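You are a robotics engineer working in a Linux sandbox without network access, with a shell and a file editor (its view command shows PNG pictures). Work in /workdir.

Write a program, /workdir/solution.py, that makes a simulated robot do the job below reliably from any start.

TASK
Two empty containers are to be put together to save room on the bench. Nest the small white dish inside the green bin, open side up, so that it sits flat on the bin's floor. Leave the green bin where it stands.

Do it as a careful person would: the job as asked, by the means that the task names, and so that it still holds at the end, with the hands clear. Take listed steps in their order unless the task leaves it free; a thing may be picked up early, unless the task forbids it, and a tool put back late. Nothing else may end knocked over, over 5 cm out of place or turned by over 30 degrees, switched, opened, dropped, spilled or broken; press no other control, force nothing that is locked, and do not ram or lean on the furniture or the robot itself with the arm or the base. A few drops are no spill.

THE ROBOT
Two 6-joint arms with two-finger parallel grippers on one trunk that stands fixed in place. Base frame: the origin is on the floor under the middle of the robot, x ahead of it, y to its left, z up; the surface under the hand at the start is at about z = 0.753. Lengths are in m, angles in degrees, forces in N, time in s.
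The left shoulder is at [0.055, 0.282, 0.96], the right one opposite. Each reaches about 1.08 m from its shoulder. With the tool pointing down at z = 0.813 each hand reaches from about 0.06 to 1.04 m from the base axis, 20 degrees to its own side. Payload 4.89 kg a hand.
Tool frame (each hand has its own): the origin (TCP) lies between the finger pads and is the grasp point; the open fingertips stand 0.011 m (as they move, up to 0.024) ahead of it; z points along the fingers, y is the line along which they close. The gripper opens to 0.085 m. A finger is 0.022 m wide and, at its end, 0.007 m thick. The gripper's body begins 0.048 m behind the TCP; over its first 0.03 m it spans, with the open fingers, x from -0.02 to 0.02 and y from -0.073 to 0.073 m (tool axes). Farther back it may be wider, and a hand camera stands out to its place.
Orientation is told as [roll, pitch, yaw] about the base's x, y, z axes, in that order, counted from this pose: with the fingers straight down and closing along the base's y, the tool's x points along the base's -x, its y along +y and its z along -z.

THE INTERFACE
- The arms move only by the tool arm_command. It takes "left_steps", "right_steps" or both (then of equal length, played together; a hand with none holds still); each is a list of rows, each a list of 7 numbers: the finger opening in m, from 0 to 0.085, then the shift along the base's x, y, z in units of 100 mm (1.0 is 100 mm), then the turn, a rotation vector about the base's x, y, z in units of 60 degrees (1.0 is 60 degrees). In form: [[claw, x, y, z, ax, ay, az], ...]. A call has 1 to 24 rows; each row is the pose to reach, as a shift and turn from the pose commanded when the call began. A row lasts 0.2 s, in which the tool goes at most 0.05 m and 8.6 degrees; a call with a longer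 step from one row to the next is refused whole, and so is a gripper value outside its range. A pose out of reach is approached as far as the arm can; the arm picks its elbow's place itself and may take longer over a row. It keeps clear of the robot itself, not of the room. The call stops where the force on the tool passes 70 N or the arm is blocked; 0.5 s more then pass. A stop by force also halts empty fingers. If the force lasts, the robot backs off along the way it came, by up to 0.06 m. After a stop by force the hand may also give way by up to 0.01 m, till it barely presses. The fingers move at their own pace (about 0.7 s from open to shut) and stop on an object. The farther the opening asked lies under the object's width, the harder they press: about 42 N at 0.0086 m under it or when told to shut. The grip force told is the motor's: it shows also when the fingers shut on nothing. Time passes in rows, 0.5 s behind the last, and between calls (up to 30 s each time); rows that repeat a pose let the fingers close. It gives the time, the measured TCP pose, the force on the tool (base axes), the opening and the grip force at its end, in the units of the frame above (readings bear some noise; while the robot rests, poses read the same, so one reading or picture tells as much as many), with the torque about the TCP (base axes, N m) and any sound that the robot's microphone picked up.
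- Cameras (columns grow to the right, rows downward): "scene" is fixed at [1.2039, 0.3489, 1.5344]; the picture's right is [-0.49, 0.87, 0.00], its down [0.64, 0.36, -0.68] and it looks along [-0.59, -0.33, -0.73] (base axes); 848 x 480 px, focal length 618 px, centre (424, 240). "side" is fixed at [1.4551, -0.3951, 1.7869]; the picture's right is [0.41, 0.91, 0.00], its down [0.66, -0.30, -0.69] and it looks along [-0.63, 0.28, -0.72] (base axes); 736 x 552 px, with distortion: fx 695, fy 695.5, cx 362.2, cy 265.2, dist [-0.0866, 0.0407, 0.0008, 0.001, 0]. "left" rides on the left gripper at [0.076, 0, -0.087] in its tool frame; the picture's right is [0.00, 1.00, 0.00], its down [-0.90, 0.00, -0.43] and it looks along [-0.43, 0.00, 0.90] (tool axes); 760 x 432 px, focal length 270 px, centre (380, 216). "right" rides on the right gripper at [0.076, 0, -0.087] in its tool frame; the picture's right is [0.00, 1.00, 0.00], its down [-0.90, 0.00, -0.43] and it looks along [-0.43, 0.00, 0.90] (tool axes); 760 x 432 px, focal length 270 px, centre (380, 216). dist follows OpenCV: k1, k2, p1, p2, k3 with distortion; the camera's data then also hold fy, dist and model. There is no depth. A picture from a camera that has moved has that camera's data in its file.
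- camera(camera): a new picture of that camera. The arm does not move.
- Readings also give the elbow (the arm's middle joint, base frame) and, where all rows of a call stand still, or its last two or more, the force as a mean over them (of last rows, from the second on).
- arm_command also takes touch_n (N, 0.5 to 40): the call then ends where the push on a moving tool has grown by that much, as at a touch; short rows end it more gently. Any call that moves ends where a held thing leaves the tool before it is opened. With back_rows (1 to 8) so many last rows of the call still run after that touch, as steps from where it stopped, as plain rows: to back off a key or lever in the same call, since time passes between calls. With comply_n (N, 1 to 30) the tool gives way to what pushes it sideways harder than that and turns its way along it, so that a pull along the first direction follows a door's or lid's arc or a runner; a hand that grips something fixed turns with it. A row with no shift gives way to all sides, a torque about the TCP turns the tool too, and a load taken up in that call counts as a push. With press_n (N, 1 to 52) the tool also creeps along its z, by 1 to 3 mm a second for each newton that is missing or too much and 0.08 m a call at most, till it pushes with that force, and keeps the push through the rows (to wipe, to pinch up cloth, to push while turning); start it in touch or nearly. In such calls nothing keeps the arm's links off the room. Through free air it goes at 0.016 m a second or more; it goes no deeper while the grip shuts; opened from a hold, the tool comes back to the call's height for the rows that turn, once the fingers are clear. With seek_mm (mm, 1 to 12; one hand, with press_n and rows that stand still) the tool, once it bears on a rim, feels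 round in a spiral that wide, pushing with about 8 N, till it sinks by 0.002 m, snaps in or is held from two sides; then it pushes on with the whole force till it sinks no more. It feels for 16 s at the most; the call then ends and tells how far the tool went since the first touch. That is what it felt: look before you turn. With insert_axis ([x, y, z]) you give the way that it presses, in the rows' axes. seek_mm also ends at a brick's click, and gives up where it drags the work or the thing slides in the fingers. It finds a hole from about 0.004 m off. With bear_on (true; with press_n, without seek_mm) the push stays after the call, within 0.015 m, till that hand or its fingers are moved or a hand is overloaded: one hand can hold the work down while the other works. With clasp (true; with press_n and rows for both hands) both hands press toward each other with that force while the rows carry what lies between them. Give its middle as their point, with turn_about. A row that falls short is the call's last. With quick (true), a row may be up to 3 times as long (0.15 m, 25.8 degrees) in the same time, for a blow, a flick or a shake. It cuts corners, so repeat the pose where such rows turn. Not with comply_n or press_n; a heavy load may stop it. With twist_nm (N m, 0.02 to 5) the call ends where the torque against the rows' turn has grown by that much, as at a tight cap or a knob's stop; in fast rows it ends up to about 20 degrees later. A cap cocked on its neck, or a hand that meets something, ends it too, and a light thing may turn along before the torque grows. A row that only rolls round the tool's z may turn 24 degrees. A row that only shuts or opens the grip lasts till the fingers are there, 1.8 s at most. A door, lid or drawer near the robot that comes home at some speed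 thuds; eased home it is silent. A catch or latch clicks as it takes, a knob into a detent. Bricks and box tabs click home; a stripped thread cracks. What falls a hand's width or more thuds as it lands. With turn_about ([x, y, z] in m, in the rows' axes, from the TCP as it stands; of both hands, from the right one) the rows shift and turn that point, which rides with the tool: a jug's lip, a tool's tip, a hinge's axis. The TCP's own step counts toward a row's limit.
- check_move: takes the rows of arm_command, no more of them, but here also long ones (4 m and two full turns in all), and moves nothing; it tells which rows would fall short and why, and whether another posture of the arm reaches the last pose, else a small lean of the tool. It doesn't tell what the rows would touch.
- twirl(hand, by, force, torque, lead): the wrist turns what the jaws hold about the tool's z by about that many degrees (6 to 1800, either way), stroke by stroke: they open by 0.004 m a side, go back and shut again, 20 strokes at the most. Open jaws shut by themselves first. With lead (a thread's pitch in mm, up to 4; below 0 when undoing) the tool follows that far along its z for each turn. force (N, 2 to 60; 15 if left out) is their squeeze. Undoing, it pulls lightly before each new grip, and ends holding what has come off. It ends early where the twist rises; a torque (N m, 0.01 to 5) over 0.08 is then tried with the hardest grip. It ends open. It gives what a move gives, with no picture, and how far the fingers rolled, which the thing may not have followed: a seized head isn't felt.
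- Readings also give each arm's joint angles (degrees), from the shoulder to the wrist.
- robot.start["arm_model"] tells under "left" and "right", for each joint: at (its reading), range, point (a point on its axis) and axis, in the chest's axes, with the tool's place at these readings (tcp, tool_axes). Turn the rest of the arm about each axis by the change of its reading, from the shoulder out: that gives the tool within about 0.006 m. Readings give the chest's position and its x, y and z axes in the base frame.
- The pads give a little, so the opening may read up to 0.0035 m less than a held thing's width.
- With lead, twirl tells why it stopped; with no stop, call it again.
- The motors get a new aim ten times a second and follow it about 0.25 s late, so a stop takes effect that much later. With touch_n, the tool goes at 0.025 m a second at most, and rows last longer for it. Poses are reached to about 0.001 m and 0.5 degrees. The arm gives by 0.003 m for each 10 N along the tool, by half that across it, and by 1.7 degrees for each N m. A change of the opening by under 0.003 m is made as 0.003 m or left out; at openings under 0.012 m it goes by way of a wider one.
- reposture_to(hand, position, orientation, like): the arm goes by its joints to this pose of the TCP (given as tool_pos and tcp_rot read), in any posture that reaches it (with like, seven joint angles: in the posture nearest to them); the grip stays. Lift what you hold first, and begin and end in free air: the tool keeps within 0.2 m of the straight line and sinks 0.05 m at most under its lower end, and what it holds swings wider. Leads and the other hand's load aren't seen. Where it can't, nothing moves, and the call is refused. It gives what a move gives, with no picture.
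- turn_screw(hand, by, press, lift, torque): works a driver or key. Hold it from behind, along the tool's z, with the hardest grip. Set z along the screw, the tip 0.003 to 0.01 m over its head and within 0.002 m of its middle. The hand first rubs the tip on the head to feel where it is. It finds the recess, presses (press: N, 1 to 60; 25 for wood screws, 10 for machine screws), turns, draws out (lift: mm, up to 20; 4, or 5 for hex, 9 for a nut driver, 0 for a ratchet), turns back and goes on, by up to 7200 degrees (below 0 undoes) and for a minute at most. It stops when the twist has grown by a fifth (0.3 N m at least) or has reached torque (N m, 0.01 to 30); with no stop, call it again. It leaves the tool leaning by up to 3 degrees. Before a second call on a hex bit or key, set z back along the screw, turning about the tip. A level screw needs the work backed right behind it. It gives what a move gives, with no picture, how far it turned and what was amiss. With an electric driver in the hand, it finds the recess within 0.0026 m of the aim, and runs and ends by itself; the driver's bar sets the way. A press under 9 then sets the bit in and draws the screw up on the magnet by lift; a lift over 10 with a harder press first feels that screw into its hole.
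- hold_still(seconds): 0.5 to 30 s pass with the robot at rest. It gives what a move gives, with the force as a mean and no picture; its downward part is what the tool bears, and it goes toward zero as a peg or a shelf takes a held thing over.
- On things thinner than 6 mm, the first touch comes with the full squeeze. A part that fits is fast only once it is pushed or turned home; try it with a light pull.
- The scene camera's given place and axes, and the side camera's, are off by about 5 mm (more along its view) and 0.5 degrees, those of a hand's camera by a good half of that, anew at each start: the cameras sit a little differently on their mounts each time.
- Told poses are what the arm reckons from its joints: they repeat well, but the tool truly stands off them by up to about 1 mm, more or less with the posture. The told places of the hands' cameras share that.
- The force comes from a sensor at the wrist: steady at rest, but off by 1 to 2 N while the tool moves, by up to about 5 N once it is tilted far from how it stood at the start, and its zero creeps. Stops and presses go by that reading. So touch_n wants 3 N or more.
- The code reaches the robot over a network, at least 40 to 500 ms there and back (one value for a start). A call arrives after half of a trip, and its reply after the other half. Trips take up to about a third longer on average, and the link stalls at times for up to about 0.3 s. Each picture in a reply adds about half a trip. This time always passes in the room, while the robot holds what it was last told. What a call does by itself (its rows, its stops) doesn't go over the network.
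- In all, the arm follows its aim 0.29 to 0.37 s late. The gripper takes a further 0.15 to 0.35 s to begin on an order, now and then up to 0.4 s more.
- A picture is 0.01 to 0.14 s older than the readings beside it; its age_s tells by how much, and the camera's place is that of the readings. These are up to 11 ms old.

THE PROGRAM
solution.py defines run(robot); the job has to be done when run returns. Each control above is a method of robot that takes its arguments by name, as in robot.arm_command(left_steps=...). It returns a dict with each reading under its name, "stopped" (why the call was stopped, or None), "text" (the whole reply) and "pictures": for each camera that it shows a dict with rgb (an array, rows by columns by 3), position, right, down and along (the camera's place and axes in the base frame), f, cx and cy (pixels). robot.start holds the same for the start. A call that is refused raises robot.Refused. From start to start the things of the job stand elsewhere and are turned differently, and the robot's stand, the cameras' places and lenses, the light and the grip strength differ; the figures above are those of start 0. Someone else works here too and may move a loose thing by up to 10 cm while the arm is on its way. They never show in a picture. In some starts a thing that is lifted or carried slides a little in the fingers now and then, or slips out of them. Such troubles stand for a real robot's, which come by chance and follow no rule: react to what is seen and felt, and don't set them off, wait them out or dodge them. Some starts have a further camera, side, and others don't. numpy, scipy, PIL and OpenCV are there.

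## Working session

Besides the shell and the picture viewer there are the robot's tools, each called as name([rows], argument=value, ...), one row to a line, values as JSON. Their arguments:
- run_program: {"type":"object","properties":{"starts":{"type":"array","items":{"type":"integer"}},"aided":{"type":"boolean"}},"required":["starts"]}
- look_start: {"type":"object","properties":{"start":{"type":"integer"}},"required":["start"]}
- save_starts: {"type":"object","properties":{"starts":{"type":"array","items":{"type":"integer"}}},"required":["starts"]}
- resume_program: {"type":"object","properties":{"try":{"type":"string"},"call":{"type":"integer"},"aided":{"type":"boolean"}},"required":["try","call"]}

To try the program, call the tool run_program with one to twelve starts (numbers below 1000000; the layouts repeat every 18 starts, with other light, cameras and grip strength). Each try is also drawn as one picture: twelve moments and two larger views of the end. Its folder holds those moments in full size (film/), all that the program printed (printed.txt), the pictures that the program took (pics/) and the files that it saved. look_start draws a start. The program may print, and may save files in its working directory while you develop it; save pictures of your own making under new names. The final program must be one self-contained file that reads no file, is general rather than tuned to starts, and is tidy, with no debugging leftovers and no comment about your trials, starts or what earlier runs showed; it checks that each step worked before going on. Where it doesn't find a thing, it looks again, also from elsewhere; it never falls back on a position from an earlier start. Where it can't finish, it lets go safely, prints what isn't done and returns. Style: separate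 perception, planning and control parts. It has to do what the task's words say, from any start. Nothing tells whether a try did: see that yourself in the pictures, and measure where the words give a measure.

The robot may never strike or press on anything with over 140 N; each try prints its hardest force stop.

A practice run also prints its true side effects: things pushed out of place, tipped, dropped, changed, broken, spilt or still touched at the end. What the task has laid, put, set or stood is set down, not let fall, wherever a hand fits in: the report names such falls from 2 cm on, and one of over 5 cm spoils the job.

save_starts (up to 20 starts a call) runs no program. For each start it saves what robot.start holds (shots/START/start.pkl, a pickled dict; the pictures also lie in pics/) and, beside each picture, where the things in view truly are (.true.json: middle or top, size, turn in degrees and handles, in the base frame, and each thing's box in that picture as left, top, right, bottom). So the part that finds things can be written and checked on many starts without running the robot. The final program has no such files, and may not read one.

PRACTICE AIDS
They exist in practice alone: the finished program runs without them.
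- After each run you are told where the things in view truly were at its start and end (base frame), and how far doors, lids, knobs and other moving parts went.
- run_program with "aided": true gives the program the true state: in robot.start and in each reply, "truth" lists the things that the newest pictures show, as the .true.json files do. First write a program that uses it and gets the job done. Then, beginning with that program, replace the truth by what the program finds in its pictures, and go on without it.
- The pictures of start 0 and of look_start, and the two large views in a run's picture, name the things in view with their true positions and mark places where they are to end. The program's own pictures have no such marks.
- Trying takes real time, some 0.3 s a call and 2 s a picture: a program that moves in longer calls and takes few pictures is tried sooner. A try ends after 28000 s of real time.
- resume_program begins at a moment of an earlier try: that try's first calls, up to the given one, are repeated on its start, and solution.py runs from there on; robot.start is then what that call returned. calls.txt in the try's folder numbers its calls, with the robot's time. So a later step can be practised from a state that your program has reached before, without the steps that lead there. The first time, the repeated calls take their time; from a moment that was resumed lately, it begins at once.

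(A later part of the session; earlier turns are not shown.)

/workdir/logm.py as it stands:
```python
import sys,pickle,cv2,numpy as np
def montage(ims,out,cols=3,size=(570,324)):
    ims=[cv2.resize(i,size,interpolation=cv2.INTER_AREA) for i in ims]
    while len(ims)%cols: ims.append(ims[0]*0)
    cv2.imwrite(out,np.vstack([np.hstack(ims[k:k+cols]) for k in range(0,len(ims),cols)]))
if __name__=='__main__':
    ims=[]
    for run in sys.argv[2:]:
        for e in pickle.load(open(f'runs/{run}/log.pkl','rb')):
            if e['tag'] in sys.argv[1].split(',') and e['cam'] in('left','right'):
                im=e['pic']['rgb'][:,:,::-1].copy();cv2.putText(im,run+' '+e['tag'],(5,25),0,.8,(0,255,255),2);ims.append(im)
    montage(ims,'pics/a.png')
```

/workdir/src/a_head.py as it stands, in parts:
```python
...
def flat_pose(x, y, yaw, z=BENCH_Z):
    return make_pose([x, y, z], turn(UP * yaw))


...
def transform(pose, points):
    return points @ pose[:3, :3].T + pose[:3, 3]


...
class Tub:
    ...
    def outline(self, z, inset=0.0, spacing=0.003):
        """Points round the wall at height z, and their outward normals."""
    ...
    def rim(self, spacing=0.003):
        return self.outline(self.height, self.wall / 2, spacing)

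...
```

run_program(starts=[1,3,4,5,7,9,14,16], aided=true)

```text
start 1: the program ran to its end; ended at 44 s after 32 calls; force stops 0; side effects: none; picture: runs/005_start1/film.png
truly, at the start (base frame, m): screw dish middle [0.923, -0.014, 0.762], turned -28.0 degrees; green tested bin top [0.893, -0.154, 0.755], turned -89.0 degrees; tester lid middle [0.639, 0.188, 0.834], turned to -0.0 degrees (shut 0.0, open 100.0); supply mains plug middle [0.605, -0.338, 0.819], turned -180.0 degrees; test button middle [0.648, 0.305, 0.807], slid to -0.0 (shut 0.0, open 0.004); tester mains plug middle [0.705, -0.338, 0.819], turned -180.0 degrees; tester power switch middle [0.648, 0.343, 0.808], turned to -12.0 degrees (shut -12.0, open 12.0); circuit board tester middle [0.638, 0.23, 0.796], turned 90.0 degrees; supply mains cord middle [0.562, 0.191, 0.761]; tester mains cord middle [0.625, -0.127, 0.766]; red reject bin middle [0.7, 0.005, 0.783], turned 91.0 degrees; circuit board middle [0.701, 0.006, 0.762], turned -177.0 degrees; circuit board middle [0.851, 0.296, 0.771], turned 96.0 degrees; ink pad middle [0.865, -0.292, 0.761], turned 90.0 degrees; circuit board middle [0.871, 0.376, 0.777], turned 38.0 degrees; green tested bin middle [0.893, -0.154, 0.783], turned -89.0 degrees
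truly, at the end (base frame, m): screw dish middle [0.919, -0.153, 0.766], turned 1.0 degrees; green tested bin top [0.893, -0.154, 0.755], turned -89.0 degrees; red reject bin middle [0.7, 0.005, 0.783], turned 91.0 degrees; tester lid middle [0.639, 0.188, 0.834], turned to -0.0 degrees (shut 0.0, open 100.0); circuit board middle [0.701, 0.006, 0.762], turned -177.0 degrees; green tested bin middle [0.893, -0.154, 0.783], turned -89.0 degrees; test button middle [0.648, 0.305, 0.807], slid to -0.0 (shut 0.0, open 0.004); silicone key strip middle [0.907, 0.117, 0.768], turned 177.0 degrees; tester power switch middle [0.648, 0.343, 0.808], turned to -12.0 degrees (shut -12.0, open 12.0); circuit board tester middle [0.638, 0.23, 0.796], turned 90.0 degrees; silicone key strip middle [0.911, 0.139, 0.768], turned 177.0 degrees; tester mains cord middle [0.625, -0.127, 0.766]; key strip tray middle [0.91, 0.15, 0.771], turned 88.0 degrees; silicone key strip middle [0.907, 0.161, 0.768], turned 179.0 degrees; supply mains cord middle [0.562, 0.191, 0.761]; silicone key strip middle [0.913, 0.183, 0.768], turned 178.0 degrees
truly, parts that move: tester lid turns from 0 (shut) to 100 (open) degrees: -0 at the start, -0 to -0 on the way, -0 at the end; test button slides from 0 (shut) to 4 (open) mm: -0 at the start, -0 to -0 on the way, -0 at the end; tester power switch turns from -12 (shut) to 12 (open) degrees: -12 at the start, -12 to -12 on the way, -12 at the end

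start 3: the program ran to its end; ended at 67 s after 39 calls; force stops 0; side effects: none; picture: runs/005_start3/film.png
truly, at the start (base frame, m): screw dish middle [0.898, 0.023, 0.762], turned 112.0 degrees; green tested bin top [0.9, -0.1, 0.755], turned 90.0 degrees; tester lid middle [0.639, 0.238, 0.834], turned to -0.0 degrees (shut 0.0, open 100.0); supply mains plug middle [0.605, -0.288, 0.819], turned -180.0 degrees; tester mains plug middle [0.705, -0.288, 0.819], turned -180.0 degrees; supply mains cord middle [0.562, 0.241, 0.761]; circuit board tester middle [0.638, 0.28, 0.796], turned 90.0 degrees; test button middle [0.648, 0.355, 0.807], slid to -0.0 (shut 0.0, open 0.004); red reject bin middle [0.7, 0.055, 0.783], turned 91.0 degrees; circuit board middle [0.701, 0.056, 0.762], turned -177.0 degrees; tester power switch middle [0.648, 0.393, 0.808], turned to -12.0 degrees (shut -12.0, open 12.0); tester mains cord middle [0.625, -0.077, 0.766]; ink pad middle [0.865, -0.242, 0.761], turned 90.0 degrees
truly, at the end (base frame, m): screw dish middle [0.91, -0.099, 0.766], turned 100.0 degrees; green tested bin top [0.9, -0.1, 0.755], turned 90.0 degrees; red reject bin middle [0.7, 0.055, 0.783], turned 91.0 degrees; circuit board middle [0.701, 0.056, 0.762], turned -177.0 degrees; green tested bin middle [0.9, -0.1, 0.783], turned 90.0 degrees; silicone key strip middle [0.907, 0.167, 0.768], turned 177.0 degrees; supply mains plug middle [0.605, -0.288, 0.819], turned -180.0 degrees; silicone key strip middle [0.911, 0.189, 0.768], turned 177.0 degrees; tester mains cord middle [0.625, -0.077, 0.766]; tester mains plug middle [0.705, -0.288, 0.819], turned -180.0 degrees; tester lid middle [0.639, 0.238, 0.834], turned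 to -0.0 degrees (shut 0.0, open 100.0); key strip tray middle [0.91, 0.2, 0.771], turned 88.0 degrees; silicone key strip middle [0.907, 0.211, 0.768], turned 179.0 degrees; silicone key strip middle [0.913, 0.233, 0.768], turned 178.0 degrees; circuit board tester middle [0.638, 0.28, 0.796], turned 90.0 degrees; ink pad middle [0.865, -0.242, 0.761], turned 90.0 degrees
truly, parts that move: tester lid turns from 0 (shut) to 100 (open) degrees: -0 at the start, -0 to -0 on the way, -0 at the end; test button slides from 0 (shut) to 4 (open) mm: -0 at the start, -0 to -0 on the way, -0 at the end; tester power switch turns from -12 (shut) to 12 (open) degrees: -12 at the start, -12 to -12 on the way, -12 at the end

start 4: the program ran to its end; ended at 44 s after 34 calls; force stops 0; side effects: none; picture: runs/005_start4/film.png
truly, at the start (base frame, m): screw dish middle [0.914, -0.03, 0.762], turned 44.0 degrees; green tested bin top [0.749, -0.092, 0.755], turned 76.0 degrees; tester lid middle [0.539, 0.238, 0.834], turned to -0.0 degrees (shut 0.0, open 100.0); supply mains plug middle [0.505, -0.288, 0.819], turned 180.0 degrees; circuit board tester middle [0.538, 0.28, 0.796], turned 90.0 degrees; tester mains plug middle [0.605, -0.288, 0.819], turned 180.0 degrees; test button middle [0.548, 0.355, 0.807], slid to -0.0 (shut 0.0, open 0.004); supply mains cord middle [0.462, 0.241, 0.761]; tester power switch middle [0.549, 0.393, 0.808], turned to -12.0 degrees (shut -12.0, open 12.0); red reject bin middle [0.6, 0.055, 0.783], turned 91.0 degrees; circuit board middle [0.601, 0.055, 0.762], turned -177.0 degrees; tester mains cord middle [0.525, -0.077, 0.766]; circuit board middle [0.751, 0.346, 0.771], turned 96.0 degrees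; silicone key strip middle [0.807, 0.211, 0.768], turned 179.0 degrees; silicone key strip middle [0.807, 0.167, 0.768], turned 177.0 degrees; silicone key strip middle [0.811, 0.189, 0.768], turned 177.0 degrees
truly, at the end (base frame, m): screw dish middle [0.917, -0.026, 0.762], turned 45.0 degrees; green tested bin top [0.749, -0.092, 0.755], turned 76.0 degrees; green tested bin middle [0.749, -0.092, 0.783], turned 76.0 degrees; silicone key strip middle [0.807, 0.167, 0.768], turned 177.0 degrees; silicone key strip middle [0.811, 0.189, 0.768], turned 177.0 degrees; supply mains plug middle [0.505, -0.288, 0.819], turned 180.0 degrees; key strip tray middle [0.81, 0.2, 0.771], turned 88.0 degrees; silicone key strip middle [0.807, 0.211, 0.768], turned 179.0 degrees; tester mains plug middle [0.605, -0.288, 0.819], turned 180.0 degrees; red reject bin middle [0.6, 0.055, 0.783], turned 91.0 degrees; silicone key strip middle [0.813, 0.233, 0.768], turned 178.0 degrees; circuit board middle [0.601, 0.055, 0.762], turned -177.0 degrees; lot card middle [0.934, 0.2, 0.761], turned 90.0 degrees; tester mains cord middle [0.525, -0.077, 0.766]; inspection stamp middle [0.9, -0.235, 0.792], turned -180.0 degrees; ink pad middle [0.765, -0.242, 0.761], turned 90.0 degrees
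truly, parts that move: tester lid turns from 0 (shut) to 100 (open) degrees: -0 at the start, -0 to -0 on the way, -0 at the end; test button slides from 0 (shut) to 4 (open) mm: -0 at the start, -0 to -0 on the way, -0 at the end; tester power switch turns from -12 (shut) to 12 (open) degrees: -12 at the start, -12 to -12 on the way, -12 at the end

start 5: the program ran to its end; ended at 51 s after 38 calls; force stops 0; side effects: screw dish tipped; picture: runs/005_start5/film.png
truly, at the start (base frame, m): screw dish middle [0.757, 0.086, 0.762], turned -64.0 degrees; green tested bin top [0.8, -0.05, 0.755], turned 90.0 degrees; tester lid middle [0.539, 0.288, 0.834], turned to -0.0 degrees (shut 0.0, open 100.0); supply mains plug middle [0.505, -0.238, 0.819], turned 180.0 degrees; tester mains plug middle [0.605, -0.238, 0.819], turned 180.0 degrees; circuit board tester middle [0.538, 0.33, 0.796], turned 90.0 degrees; test button middle [0.548, 0.405, 0.807], slid to -0.0 (shut 0.0, open 0.004); supply mains cord middle [0.462, 0.291, 0.761]; tester power switch middle [0.549, 0.443, 0.808], turned to -12.0 degrees (shut -12.0, open 12.0); tester mains cord middle [0.525, -0.027, 0.766]; red reject bin middle [0.6, 0.105, 0.783], turned 91.0 degrees; circuit board middle [0.601, 0.105, 0.762], turned -177.0 degrees; ink pad middle [0.765, -0.192, 0.761], turned 90.0 degrees
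truly, at the end (base frame, m): screw dish middle [0.852, 0.024, 0.784], turned -6.0 degrees; green tested bin top [0.8, -0.05, 0.755], turned 90.0 degrees; green tested bin middle [0.8, -0.05, 0.783], turned 90.0 degrees; silicone key strip middle [0.807, 0.217, 0.768], turned 177.0 degrees; red reject bin middle [0.6, 0.105, 0.783], turned 91.0 degrees; supply mains plug middle [0.505, -0.238, 0.819], turned 180.0 degrees; silicone key strip middle [0.811, 0.239, 0.768], turned 177.0 degrees; tester mains plug middle [0.605, -0.238, 0.819], turned 180.0 degrees; circuit board middle [0.601, 0.105, 0.762], turned -177.0 degrees; key strip tray middle [0.81, 0.25, 0.771], turned 88.0 degrees; silicone key strip middle [0.807, 0.261, 0.768], turned 179.0 degrees; inspection stamp middle [0.9, -0.185, 0.792], turned -180.0 degrees; ink pad middle [0.765, -0.192, 0.761], turned 90.0 degrees; silicone key strip middle [0.813, 0.283, 0.768], turned 178.0 degrees; lot card middle [0.934, 0.25, 0.761], turned 90.0 degrees; tester mains cord middle [0.525, -0.027, 0.766]
truly, parts that move: tester lid turns from 0 (shut) to 100 (open) degrees: -0 at the start, -0 to -0 on the way, -0 at the end; test button slides from 0 (shut) to 4 (open) mm: -0 at the start, -0 to -0 on the way, -0 at the end; tester power switch turns from -12 (shut) to 12 (open) degrees: -12 at the start, -12 to -12 on the way, -12 at the end

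start 7: the program ran to its end; ended at 55 s after 33 calls; force stops 0; side effects: screw dish tipped; picture: runs/005_start7/film.png
truly, at the start (base frame, m): screw dish middle [0.87, 0.072, 0.762], turned 49.0 degrees; green tested bin top [0.8, -0.05, 0.755], turned 90.0 degrees; tester lid middle [0.539, 0.288, 0.834], turned to -0.0 degrees (shut 0.0, open 100.0); test button middle [0.548, 0.405, 0.807], slid to -0.0 (shut 0.0, open 0.004); supply mains plug middle [0.505, -0.238, 0.819], turned 180.0 degrees; circuit board tester middle [0.538, 0.33, 0.796], turned 90.0 degrees; tester power switch middle [0.549, 0.443, 0.808], turned to -12.0 degrees (shut -12.0, open 12.0); tester mains plug middle [0.605, -0.238, 0.819], turned 180.0 degrees; supply mains cord middle [0.462, 0.291, 0.761]; circuit board middle [0.751, 0.396, 0.771], turned 96.0 degrees; red reject bin middle [0.6, 0.105, 0.783], turned 91.0 degrees; circuit board middle [0.601, 0.105, 0.762], turned -177.0 degrees; silicone key strip middle [0.807, 0.261, 0.768], turned 179.0 degrees; silicone key strip middle [0.813, 0.283, 0.768], turned 178.0 degrees; silicone key strip middle [0.811, 0.239, 0.768], turned 177.0 degrees; silicone key strip middle [0.807, 0.217, 0.768], turned 177.0 degrees
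truly, at the end (base frame, m): screw dish middle [0.839, -0.022, 0.787], turned -4.0 degrees; green tested bin top [0.8, -0.05, 0.755], turned 90.0 degrees; green tested bin middle [0.8, -0.05, 0.783], turned 90.0 degrees; silicone key strip middle [0.807, 0.217, 0.768], turned 177.0 degrees; supply mains plug middle [0.505, -0.238, 0.819], turned 180.0 degrees; red reject bin middle [0.6, 0.105, 0.783], turned 91.0 degrees; silicone key strip middle [0.811, 0.239, 0.768], turned 177.0 degrees; tester mains plug middle [0.605, -0.238, 0.819], turned 180.0 degrees; circuit board middle [0.601, 0.105, 0.762], turned -177.0 degrees; key strip tray middle [0.81, 0.25, 0.771], turned 88.0 degrees; silicone key strip middle [0.807, 0.261, 0.768], turned 179.0 degrees; inspection stamp middle [0.9, -0.185, 0.792], turned -180.0 degrees; ink pad middle [0.765, -0.192, 0.761], turned 90.0 degrees; silicone key strip middle [0.813, 0.283, 0.768], turned 178.0 degrees; lot card middle [0.934, 0.25, 0.761], turned 90.0 degrees; tester mains cord middle [0.525, -0.027, 0.766]
truly, parts that move: tester lid turns from 0 (shut) to 100 (open) degrees: -0 at the start, -0 to -0 on the way, -0 at the end; test button slides from 0 (shut) to 4 (open) mm: -0 at the start, -0 to -0 on the way, -0 at the end; tester power switch turns from -12 (shut) to 12 (open) degrees: -12 at the start, -12 to -12 on the way, -12 at the end

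start 9: the program ran to its end; ended at 38 s after 32 calls; force stops 0; side effects: none; picture: runs/005_start9/film.png
truly, at the start (base frame, m): screw dish middle [0.899, 0.073, 0.762], turned -2.0 degrees; green tested bin top [0.929, -0.093, 0.755], turned 77.0 degrees; tester lid middle [0.589, 0.238, 0.834], turned to -0.0 degrees (shut 0.0, open 100.0); tester mains plug middle [0.655, -0.288, 0.819], turned -180.0 degrees; supply mains plug middle [0.555, -0.288, 0.819], turned -180.0 degrees; test button middle [0.598, 0.355, 0.807], slid to -0.0 (shut 0.0, open 0.004); circuit board tester middle [0.588, 0.28, 0.796], turned 90.0 degrees; tester power switch middle [0.598, 0.393, 0.808], turned to -12.0 degrees (shut -12.0, open 12.0); supply mains cord middle [0.512, 0.241, 0.761]; circuit board middle [0.801, 0.346, 0.771], turned 96.0 degrees; red reject bin middle [0.65, 0.055, 0.783], turned 91.0 degrees; circuit board middle [0.651, 0.056, 0.762], turned -177.0 degrees; ink pad middle [0.815, -0.242, 0.761], turned 90.0 degrees; silicone key strip middle [0.857, 0.211, 0.768], turned 179.0 degrees; silicone key strip middle [0.863, 0.233, 0.768], turned 178.0 degrees; silicone key strip middle [0.861, 0.189, 0.768], turned 177.0 degrees
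truly, at the end (base frame, m): screw dish middle [0.902, 0.002, 0.762], turned -13.0 degrees; green tested bin top [0.929, -0.093, 0.755], turned 77.0 degrees; green tested bin middle [0.929, -0.093, 0.783], turned 77.0 degrees; red reject bin middle [0.65, 0.055, 0.783], turned 91.0 degrees; tester lid middle [0.589, 0.238, 0.834], turned to -0.0 degrees (shut 0.0, open 100.0); circuit board middle [0.651, 0.056, 0.762], turned -177.0 degrees; silicone key strip middle [0.857, 0.167, 0.768], turned 177.0 degrees; silicone key strip middle [0.861, 0.189, 0.768], turned 177.0 degrees; test button middle [0.598, 0.355, 0.807], slid to -0.0 (shut 0.0, open 0.004); tester mains cord middle [0.575, -0.077, 0.766]; key strip tray middle [0.86, 0.2, 0.771], turned 88.0 degrees; ink pad middle [0.815, -0.242, 0.761], turned 90.0 degrees; circuit board tester middle [0.588, 0.28, 0.796], turned 90.0 degrees; silicone key strip middle [0.857, 0.211, 0.768], turned 179.0 degrees; tester power switch middle [0.598, 0.393, 0.808], turned to -12.0 degrees (shut -12.0, open 12.0); inspection stamp middle [0.95, -0.235, 0.792], turned -180.0 degrees
truly, parts that move: tester lid turns from 0 (shut) to 100 (open) degrees: -0 at the start, -0 to -0 on the way, -0 at the end; test button slides from 0 (shut) to 4 (open) mm: -0 at the start, -0 to -0 on the way, -0 at the end; tester power switch turns from -12 (shut) to 12 (open) degrees: -12 at the start, -12 to -12 on the way, -12 at the end

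start 14: the program ran to its end; ended at 49 s after 33 calls; force stops 0; side effects: none; picture: runs/005_start14/film.png
truly, at the start (base frame, m): screw dish middle [0.822, 0.067, 0.762], turned 71.0 degrees; green tested bin top [0.887, -0.106, 0.755], turned -85.0 degrees; tester lid middle [0.589, 0.238, 0.834], turned to -0.0 degrees (shut 0.0, open 100.0); tester mains plug middle [0.655, -0.288, 0.819], turned -180.0 degrees; supply mains plug middle [0.555, -0.288, 0.819], turned -180.0 degrees; circuit board tester middle [0.588, 0.28, 0.796], turned 90.0 degrees; test button middle [0.598, 0.355, 0.807], slid to -0.0 (shut 0.0, open 0.004); supply mains cord middle [0.512, 0.241, 0.761]; tester power switch middle [0.598, 0.393, 0.808], turned to -12.0 degrees (shut -12.0, open 12.0); red reject bin middle [0.65, 0.055, 0.783], turned 91.0 degrees; circuit board middle [0.651, 0.056, 0.762], turned -177.0 degrees; ink pad middle [0.815, -0.242, 0.761], turned 90.0 degrees; circuit board middle [0.801, 0.346, 0.771], turned 96.0 degrees; silicone key strip middle [0.857, 0.211, 0.768], turned 179.0 degrees; silicone key strip middle [0.857, 0.167, 0.768], turned 177.0 degrees; tester mains cord middle [0.575, -0.077, 0.766]
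truly, at the end (base frame, m): screw dish middle [0.912, -0.104, 0.766], turned 5.0 degrees; green tested bin top [0.887, -0.106, 0.755], turned -85.0 degrees; tester lid middle [0.589, 0.238, 0.834], turned to -0.0 degrees (shut 0.0, open 100.0); green tested bin middle [0.887, -0.106, 0.783], turned -85.0 degrees; circuit board tester middle [0.588, 0.28, 0.796], turned 90.0 degrees; test button middle [0.598, 0.355, 0.807], slid to -0.0 (shut 0.0, open 0.004); red reject bin middle [0.65, 0.055, 0.783], turned 91.0 degrees; supply mains cord middle [0.512, 0.241, 0.761]; circuit board middle [0.651, 0.056, 0.762], turned -177.0 degrees; tester power switch middle [0.598, 0.393, 0.808], turned to -12.0 degrees (shut -12.0, open 12.0); silicone key strip middle [0.857, 0.167, 0.768], turned 177.0 degrees; silicone key strip middle [0.861, 0.189, 0.768], turned 177.0 degrees; tester mains cord middle [0.575, -0.077, 0.766]; key strip tray middle [0.86, 0.2, 0.771], turned 88.0 degrees; ink pad middle [0.815, -0.242, 0.761], turned 90.0 degrees; silicone key strip middle [0.857, 0.211, 0.768], turned 179.0 degrees
truly, parts that move: tester lid turns from 0 (shut) to 100 (open) degrees: -0 at the start, -0 to -0 on the way, -0 at the end; test button slides from 0 (shut) to 4 (open) mm: -0 at the start, -0 to -0 on the way, -0 at the end; tester power switch turns from -12 (shut) to 12 (open) degrees: -12 at the start, -12 to -12 on the way, -12 at the end

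start 16: the program ran to its end; ended at 66 s after 39 calls; force stops 0; side effects: none; picture: runs/005_start16/film.png
truly, at the start (base frame, m): screw dish middle [0.834, 0.066, 0.762], turned 11.0 degrees; green tested bin top [0.931, -0.066, 0.755], turned 100.0 degrees; tester lid middle [0.589, 0.238, 0.834], turned to -0.0 degrees (shut 0.0, open 100.0); test button middle [0.598, 0.355, 0.807], slid to -0.0 (shut 0.0, open 0.004); tester mains plug middle [0.655, -0.288, 0.819], turned -180.0 degrees; tester power switch middle [0.598, 0.393, 0.808], turned to -12.0 degrees (shut -12.0, open 12.0); circuit board tester middle [0.588, 0.28, 0.796], turned 90.0 degrees; supply mains plug middle [0.555, -0.288, 0.819], turned -180.0 degrees; supply mains cord middle [0.512, 0.241, 0.761]; circuit board middle [0.801, 0.346, 0.771], turned 96.0 degrees; ink pad middle [0.815, -0.242, 0.761], turned 90.0 degrees; circuit board middle [0.821, 0.426, 0.777], turned 38.0 degrees; circuit board middle [0.854, 0.352, 0.772], turned -86.0 degrees; red reject bin middle [0.65, 0.055, 0.783], turned 91.0 degrees; circuit board middle [0.877, 0.354, 0.784], turned 65.0 degrees; broad dust brush middle [0.739, 0.54, 0.768], turned -88.0 degrees
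truly, at the end (base frame, m): screw dish middle [0.95, -0.063, 0.766], turned 20.0 degrees; green tested bin top [0.931, -0.066, 0.755], turned 100.0 degrees; tester mains plug middle [0.655, -0.288, 0.819], turned -180.0 degrees; red reject bin middle [0.65, 0.055, 0.783], turned 91.0 degrees; silicone key strip middle [0.857, 0.167, 0.768], turned 177.0 degrees; circuit board middle [0.651, 0.056, 0.762], turned -177.0 degrees; green tested bin middle [0.931, -0.066, 0.783], turned 100.0 degrees; silicone key strip middle [0.861, 0.189, 0.768], turned 177.0 degrees; supply mains plug middle [0.555, -0.288, 0.819], turned -180.0 degrees; key strip tray middle [0.86, 0.2, 0.771], turned 88.0 degrees; silicone key strip middle [0.857, 0.211, 0.768], turned 179.0 degrees; silicone key strip middle [0.863, 0.233, 0.768], turned 178.0 degrees; tester lid middle [0.589, 0.238, 0.834], turned to -0.0 degrees (shut 0.0, open 100.0); tester mains cord middle [0.575, -0.077, 0.766]; lot card middle [0.984, 0.2, 0.761], turned 90.0 degrees; ink pad middle [0.815, -0.242, 0.761], turned 90.0 degrees
truly, parts that move: tester lid turns from 0 (shut) to 100 (open) degrees: -0 at the start, -0 to -0 on the way, -0 at the end; test button slides from 0 (shut) to 4 (open) mm: -0 at the start, -0 to -0 on the way, -0 at the end; tester power switch turns from -12 (shut) to 12 (open) degrees: -12 at the start, -12 to -12 on the way, -12 at the end
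```

```bash
cd /workdir; for s in 4 5 7 9; do echo == $s; grep -E "^(lift|over|half|touch|up)" runs/005_start$s/dbg.txt | sed 's/stopped in row.*got/STOP/; s/bin .*//; s/F \[[^]]*\]//' | uniq; done; python3 - <<'E'
import pickle,cv2,numpy as np
from logm import montage
ims=[]
for s in (5,7):
    for e in pickle.load(open(f'runs/005_start{s}/log.pkl','rb')):
        if e['tag']=='end': ims.append(e['pic']['rgb'][:,:,::-1].copy())
montage(ims,'pics/a.png')
E
```

```text
== 4
lift1 t 22.8 tcp [0.937  0.0053 0.7959] gap 0.0027 24.7  None | dish [0.914, -0.03, 0.774] 44.0 0 
lift2 t 24.5 tcp [0.9371 0.0051 0.8488] gap 0.0 21.5  stopped in row 5 (left hand): the held thing left the tool; the commanded pose is now the measured one | dish [0.917, -0.026, 0.762] 45.0 0 
over t 27.5 tcp [ 0.7654 -0.0912  0.8643] gap 0.0 21.5  None | dish [0.917, -0.026, 0.762] 45.0 0 
half t 31.0 tcp [ 0.7657 -0.0915  0.8182] gap 0.0 21.4  None | dish [0.917, -0.026, 0.762] 45.0 0 
touch t 34.9 tcp [ 0.7655 -0.0918  0.783 ] gap 0.0 21.6  None | dish [0.917, -0.026, 0.762] 45.0 0 
up t 39.7 tcp [ 0.7656 -0.0914  0.8642] gap 0.0128 0.1  None | dish [0.917, -0.026, 0.762] 45.0 0 
== 5
lift1 t 28.6 tcp [0.8046 0.1128 0.7939] gap 0.0028 29.0  None | dish [0.821, 0.076, 0.773] -67.0 0 
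lift2 t 30.8 tcp [0.8047 0.1129 0.8583] gap 0.0028 29.5  None | dish [0.821, 0.076, 0.838] -67.0 0 
over t 33.9 tcp [ 0.7858 -0.0333  0.8621] gap 0.0 25.6  stopped in row 10 (left hand): the held thing left the tool; the commanded pose is now the measured one | dish [0.852, 0.024, 0.784] -6.0 78 
half t 37.7 tcp [ 0.784  -0.0499  0.8161] gap 0.0 25.5  None | dish [0.852, 0.024, 0.784] -6.0 78 
touch t 41.7 tcp [ 0.784  -0.0501  0.7808] gap 0.0 24.2  None | dish [0.852, 0.024, 0.784] -6.0 78 
up t 46.4 tcp [ 0.7838 -0.0502  0.8619] gap 0.0128 0.1  None | dish [0.852, 0.024, 0.784] -6.0 78 
== 7
lift1 t 25.5 tcp [0.8948 0.1046 0.7956] gap 0.003 25.7  None | dish [0.87, 0.072, 0.774] 49.0 0 
lift2 t 28.4 tcp [0.8952 0.1045 0.8595] gap 0.003 25.7  None | dish [0.87, 0.072, 0.831] 49.0 0 
over t 32.4 tcp [ 0.8181 -0.0433  0.863 ] gap 0.0 24.2  stopped in row 9 (left hand): the held thing left the tool; the commanded pose is now the measured one | dish [0.817, 0.003, 0.822] 22.0 0 
half t 37.8 tcp [ 0.8164 -0.0468  0.8171] gap 0.0 25.2  None | dish [0.817, 0.003, 0.822] 22.0 0 
touch t 42.4 tcp [ 0.8164 -0.0474  0.7816] gap 0.0 24.4  None | dish [0.839, -0.022, 0.787] -4.0 89 
up t 48.8 tcp [ 0.8164 -0.0469  0.8627] gap 0.0129 0.0  None | dish [0.839, -0.022, 0.787] -4.0 90 
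== 9
lift1 t 17.9 tcp [0.8581 0.067  0.7962] gap 0.0029 26.9  None | dish [0.899, 0.074, 0.774] -2.0 0 
lift2 t 19.9 tcp [0.8574 0.0667 0.8598] gap 0.0029 27.1  None | dish [0.899, 0.074, 0.837] -2.0 0 
over t 22.2 tcp [ 0.9061 -0.0803  0.8633] gap 0.0 25.5  stopped in row 8 (right hand): the held thing left the tool; the commanded pose is now the measured one | dish [0.902, 0.002, 0.762] -13.0 0 
half t 25.6 tcp [ 0.9122 -0.0963  0.8183] gap 0.0 25.7  None | dish [0.902, 0.002, 0.762] -13.0 0 
touch t 29.4 tcp [ 0.9119 -0.0963  0.7829] gap 0.0 26.1  None | dish [0.902, 0.002, 0.762] -13.0 0 
up t 33.8 tcp [ 0.9113 -0.0965  0.8638] gap 0.0127 0.0  None | dish [0.902, 0.002, 0.762] -13.0 0 
```

View /workdir/pics/a.png

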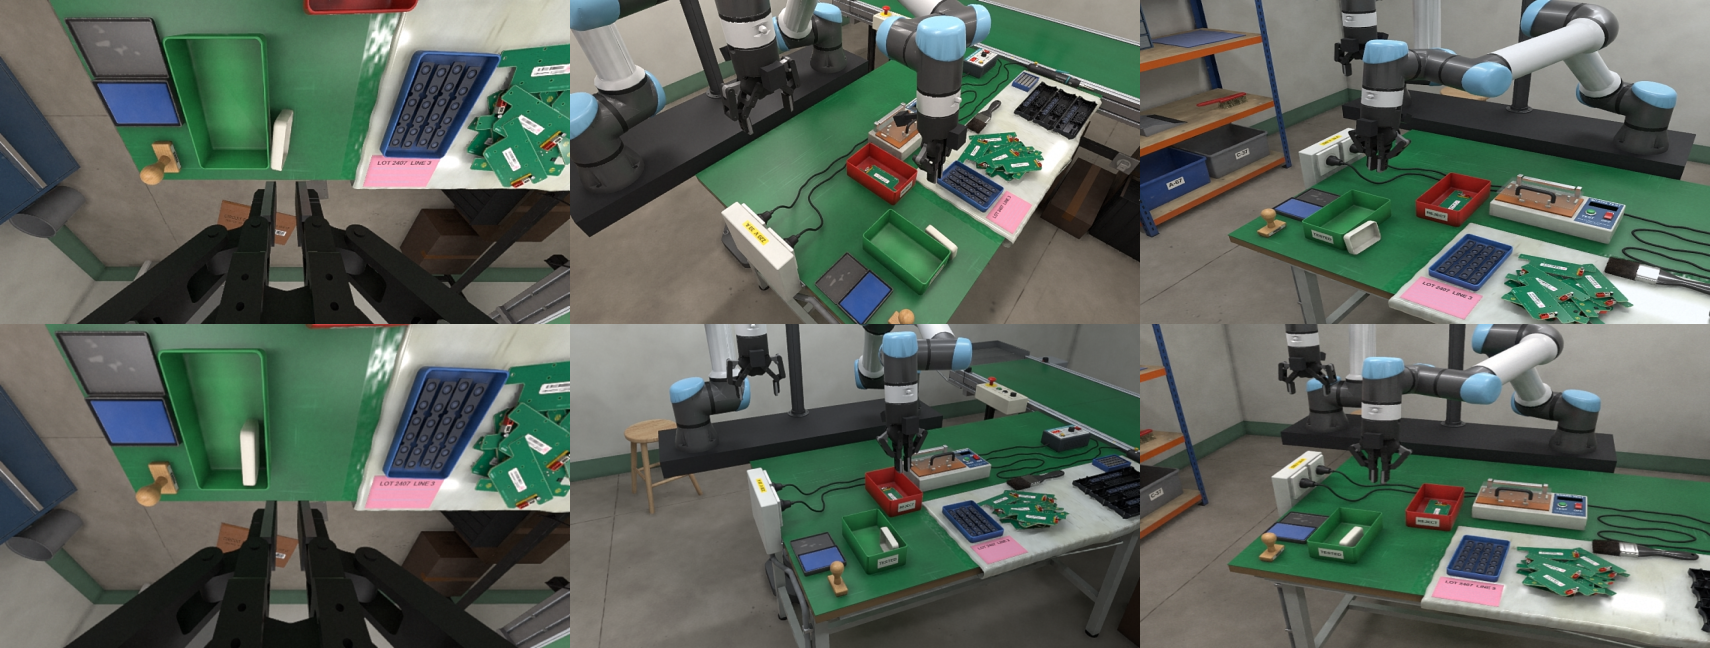

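```bash
cd /workdir; python3 - <<'E'
import pickle,cv2,numpy as np
rows=[]
for run in ('005_start16','005_start4'):
    L=pickle.load(open(f'runs/{run}/log.pkl','rb'))
    for e in L[:2]:
        c=e['pic'];b=e['truth']['green tested bin']['top']
        xs=b[0]+np.arange(-.11,.11,.001);ys=b[1]+np.arange(-.1,.22,.001)
        X,Y=np.meshgrid(xs,ys,indexing='ij');P=np.stack([X,Y,0*X+.813],-1)-c['position']
        d=P@c['along'];u=c['cx']+c['f']*(P@c['right'])/d;v=c['cy']+c['f']*(P@c['down'])/d
        o=cv2.remap(c['rgb'],u.astype('f')-.5,v.astype('f')-.5,cv2.INTER_LINEAR).astype(float)
        R,G,B=o[...,0],o[...,1],o[...,2]
        g=lambda a:np.repeat(np.clip(a,0,255)[...,None],3,2)
        rows.append(np.hstack([o[...,::-1],g(G*1.5),g((G-B)*3),g((G-R)*2.5),g(o.min(2)*1.2)]))
cv2.imwrite('pics/a.png',np.vstack(rows).astype(np.uint8))
E
```

```text
(no output)
```

View /workdir/pics/a.png

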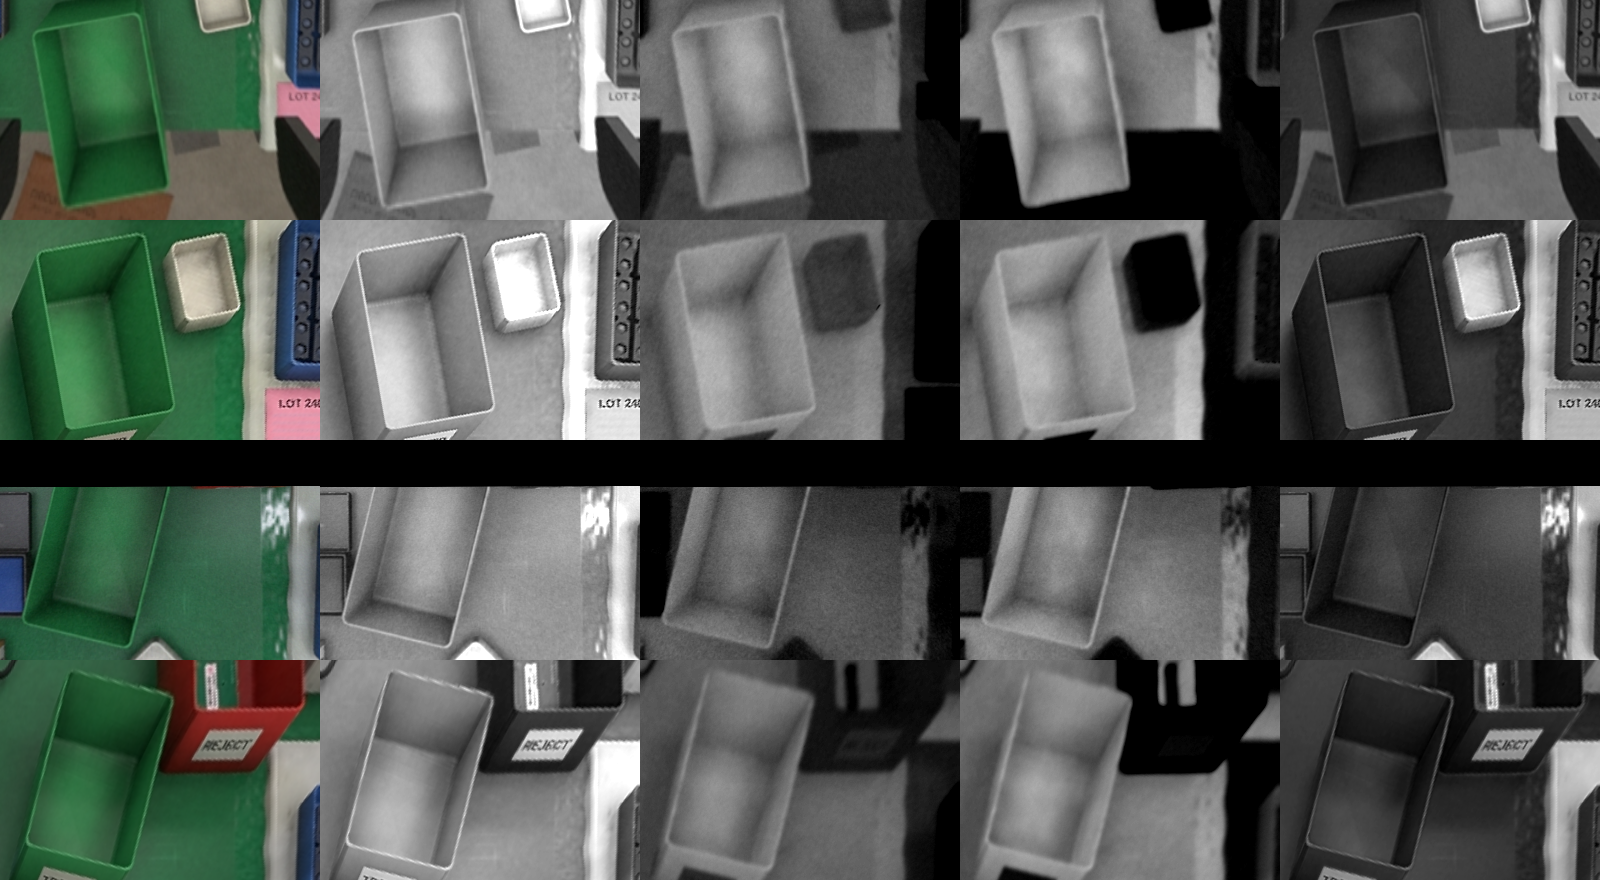

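```bash
cd /workdir; cat > src/b_perc.py <<'E'

# ---------------------------------------------------------------------------- perception

def ramp(values, low, high):
    return np.clip((values - low) / (high - low), 0, 1)


class View:
    """One picture with its camera, its colour maps and the part of it that the fingers leave free."""

    def __init__(self, picture, finger_parts=()):
        self.position = np.array(picture["position"], float)
        self.axes = np.array([picture[name] for name in ("right", "down", "along")], float)
        self.focal = np.array([picture["f"], picture.get("fy", picture["f"])], float)
        self.centre = np.array([picture["cx"], picture["cy"]], float) - 0.5
        self.distortion = picture.get("dist")
        rgb = cv2.GaussianBlur(np.asarray(picture["rgb"], np.float32), (0, 0), 0.6) + 4
        red, green, blue = np.moveaxis(rgb, 2, 0)
        least = rgb.min(axis=2)
        self.brightness = {"green": np.log(green), "red": np.log(red), "white": np.log(green)}
        self.colour = {"green": ramp(green / np.maximum(red, blue), 1.10, 1.22),
                       "red": ramp(red / np.maximum(green, blue), 1.5, 2.0),
                       "white": ramp(least / rgb.max(axis=2), 0.62, 0.74) * ramp(least, 55, 85)}
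        self.colour["white"] *= 1 - self.colour["green"]
        self.free = np.ones(least.shape, np.float32)
        for part in finger_parts:
            hull = cv2.convexHull(self.pixels(part).round().astype(np.int32))
            cv2.fillConvexPoly(self.free, hull, 0)
        self.free = cv2.erode(self.free, np.ones((11, 11), np.uint8))

    def pixels(self, points):
        local = (points - self.position) @ self.axes.T
        plane = local[..., :2] / np.maximum(local[..., 2:], 1e-3)
        if self.distortion is not None:
            k1, k2, p1, p2, k3 = self.distortion
            x, y = np.moveaxis(np.clip(plane, -1.2, 1.2), -1, 0)
            r2 = x * x + y * y
            radial = 1 + r2 * (k1 + r2 * (k2 + r2 * k3))
            plane = np.stack([x * radial + 2 * p1 * x * y + p2 * (r2 + 2 * x * x),
                              y * radial + p1 * (r2 + 2 * y * y) + 2 * p2 * x * y], axis=-1)
        return plane * self.focal + self.centre

    @staticmethod
    def read(image, pixels):
        return ndimage.map_coordinates(image, [pixels[..., 1], pixels[..., 0]], order=1)

E
cat >> src/a_head.py <<'E'

PAD_HALF_WIDTH = 0.011


def tip_ahead(opening):
    """How far the fingertips stand ahead of the TCP; they swing forward as they shut."""
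    return np.sqrt(0.0575 ** 2 - (opening / 2 - 0.0057) ** 2) - 0.033


def finger_parts(opening):
    """The pads and links of both fingers in the tool frame, each part as two rectangles that span it."""
    half, tip = opening / 2, tip_ahead(opening)
    elbow_y, elbow_z = (np.interp(opening, [0, 0.014, 0.072], v) for v in ([0.063, 0.065, 0.071], [-0.061, -0.066, -0.085]))
    sections = [(PAD_HALF_WIDTH, half, half + 0.007, tip), (PAD_HALF_WIDTH, half, half + 0.013, tip - 0.006),
                (PAD_HALF_WIDTH, half, half + 0.013, tip - 0.036), (0.017, half, half + 0.031, tip - 0.043),
                (0.020, min(half, 0.015), elbow_y, elbow_z), (0.020, 0.0, 0.055, -0.090)]
    rings = [np.array([[x, inner, z], [x, outer, z], [-x, outer, z], [-x, inner, z]]) for x, inner, outer, z in sections]
    return [np.array([a, b]) * [1, side, 1] for a, b in zip(rings, rings[1:]) for side in (1, -1)]

E
cat > data.py <<'E'
import pickle,glob,json
exec(open('src/a_head.py').read()+open('src/b_perc.py').read())
from reach import truth
from logm import montage
def mkview(e):
    parts=[transform(e['tool'],p.reshape(-1,3)) for p in finger_parts(e['opening'])] if e['cam'] in('left','right') else ()
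    return View(e['pic'],parts)
def logs(pat='runs/00[45]_*/log.pkl'):
    for f in sorted(glob.glob(pat)):
        for e in pickle.load(open(f,'rb')):
            e['run']=f.split('/')[1];yield e
def tdish(t):
    d=t['screw dish'];return flat_pose(*d['centre'][:2],np.radians(d['yaw']),d['centre'][2]-.009)
def tbin(t):
    b=t['green tested bin'];return flat_pose(*b['top'][:2],np.radians(b['yaw']+90))
def tred(t):
    b=t.get('red reject bin');return b and flat_pose(*b['centre'][:2],np.radians(b['yaw']+90))
def draw(im,v,tub,pose,col,full=False):
    for pts in ([tub.rim()[0]]+([tub.outline(0)[0]] if full else [])):
        cv2.polylines(im,[(v.pixels(transform(pose,pts))*16).round().astype(np.int32)],True,col,1,cv2.LINE_AA,4)
E
python3 - <<'E'
exec(open('data.py').read())
ims=[]
for e in logs():
    if (e['tag'],e['cam']) in[('down','right'),('down','left'),('survey','right')] and e['run'] in('005_start4','004_start13','005_start7','005_start16','004_start0','005_start14'):
        v=mkview(e);c=v.colour
        im=np.stack([c['white'],c['white']+c['green']*.6,c['white']+c['red']],-1).clip(0,1)*200+0
        im[v.free<.5]=e['pic']['rgb'][v.free<.5][:,::-1]*.8+[50,0,50]
        ims.append(im.astype(np.uint8))
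montage(ims[:12],'pics/a.png',3,(500,284))
E
```

```text
(no output)
```

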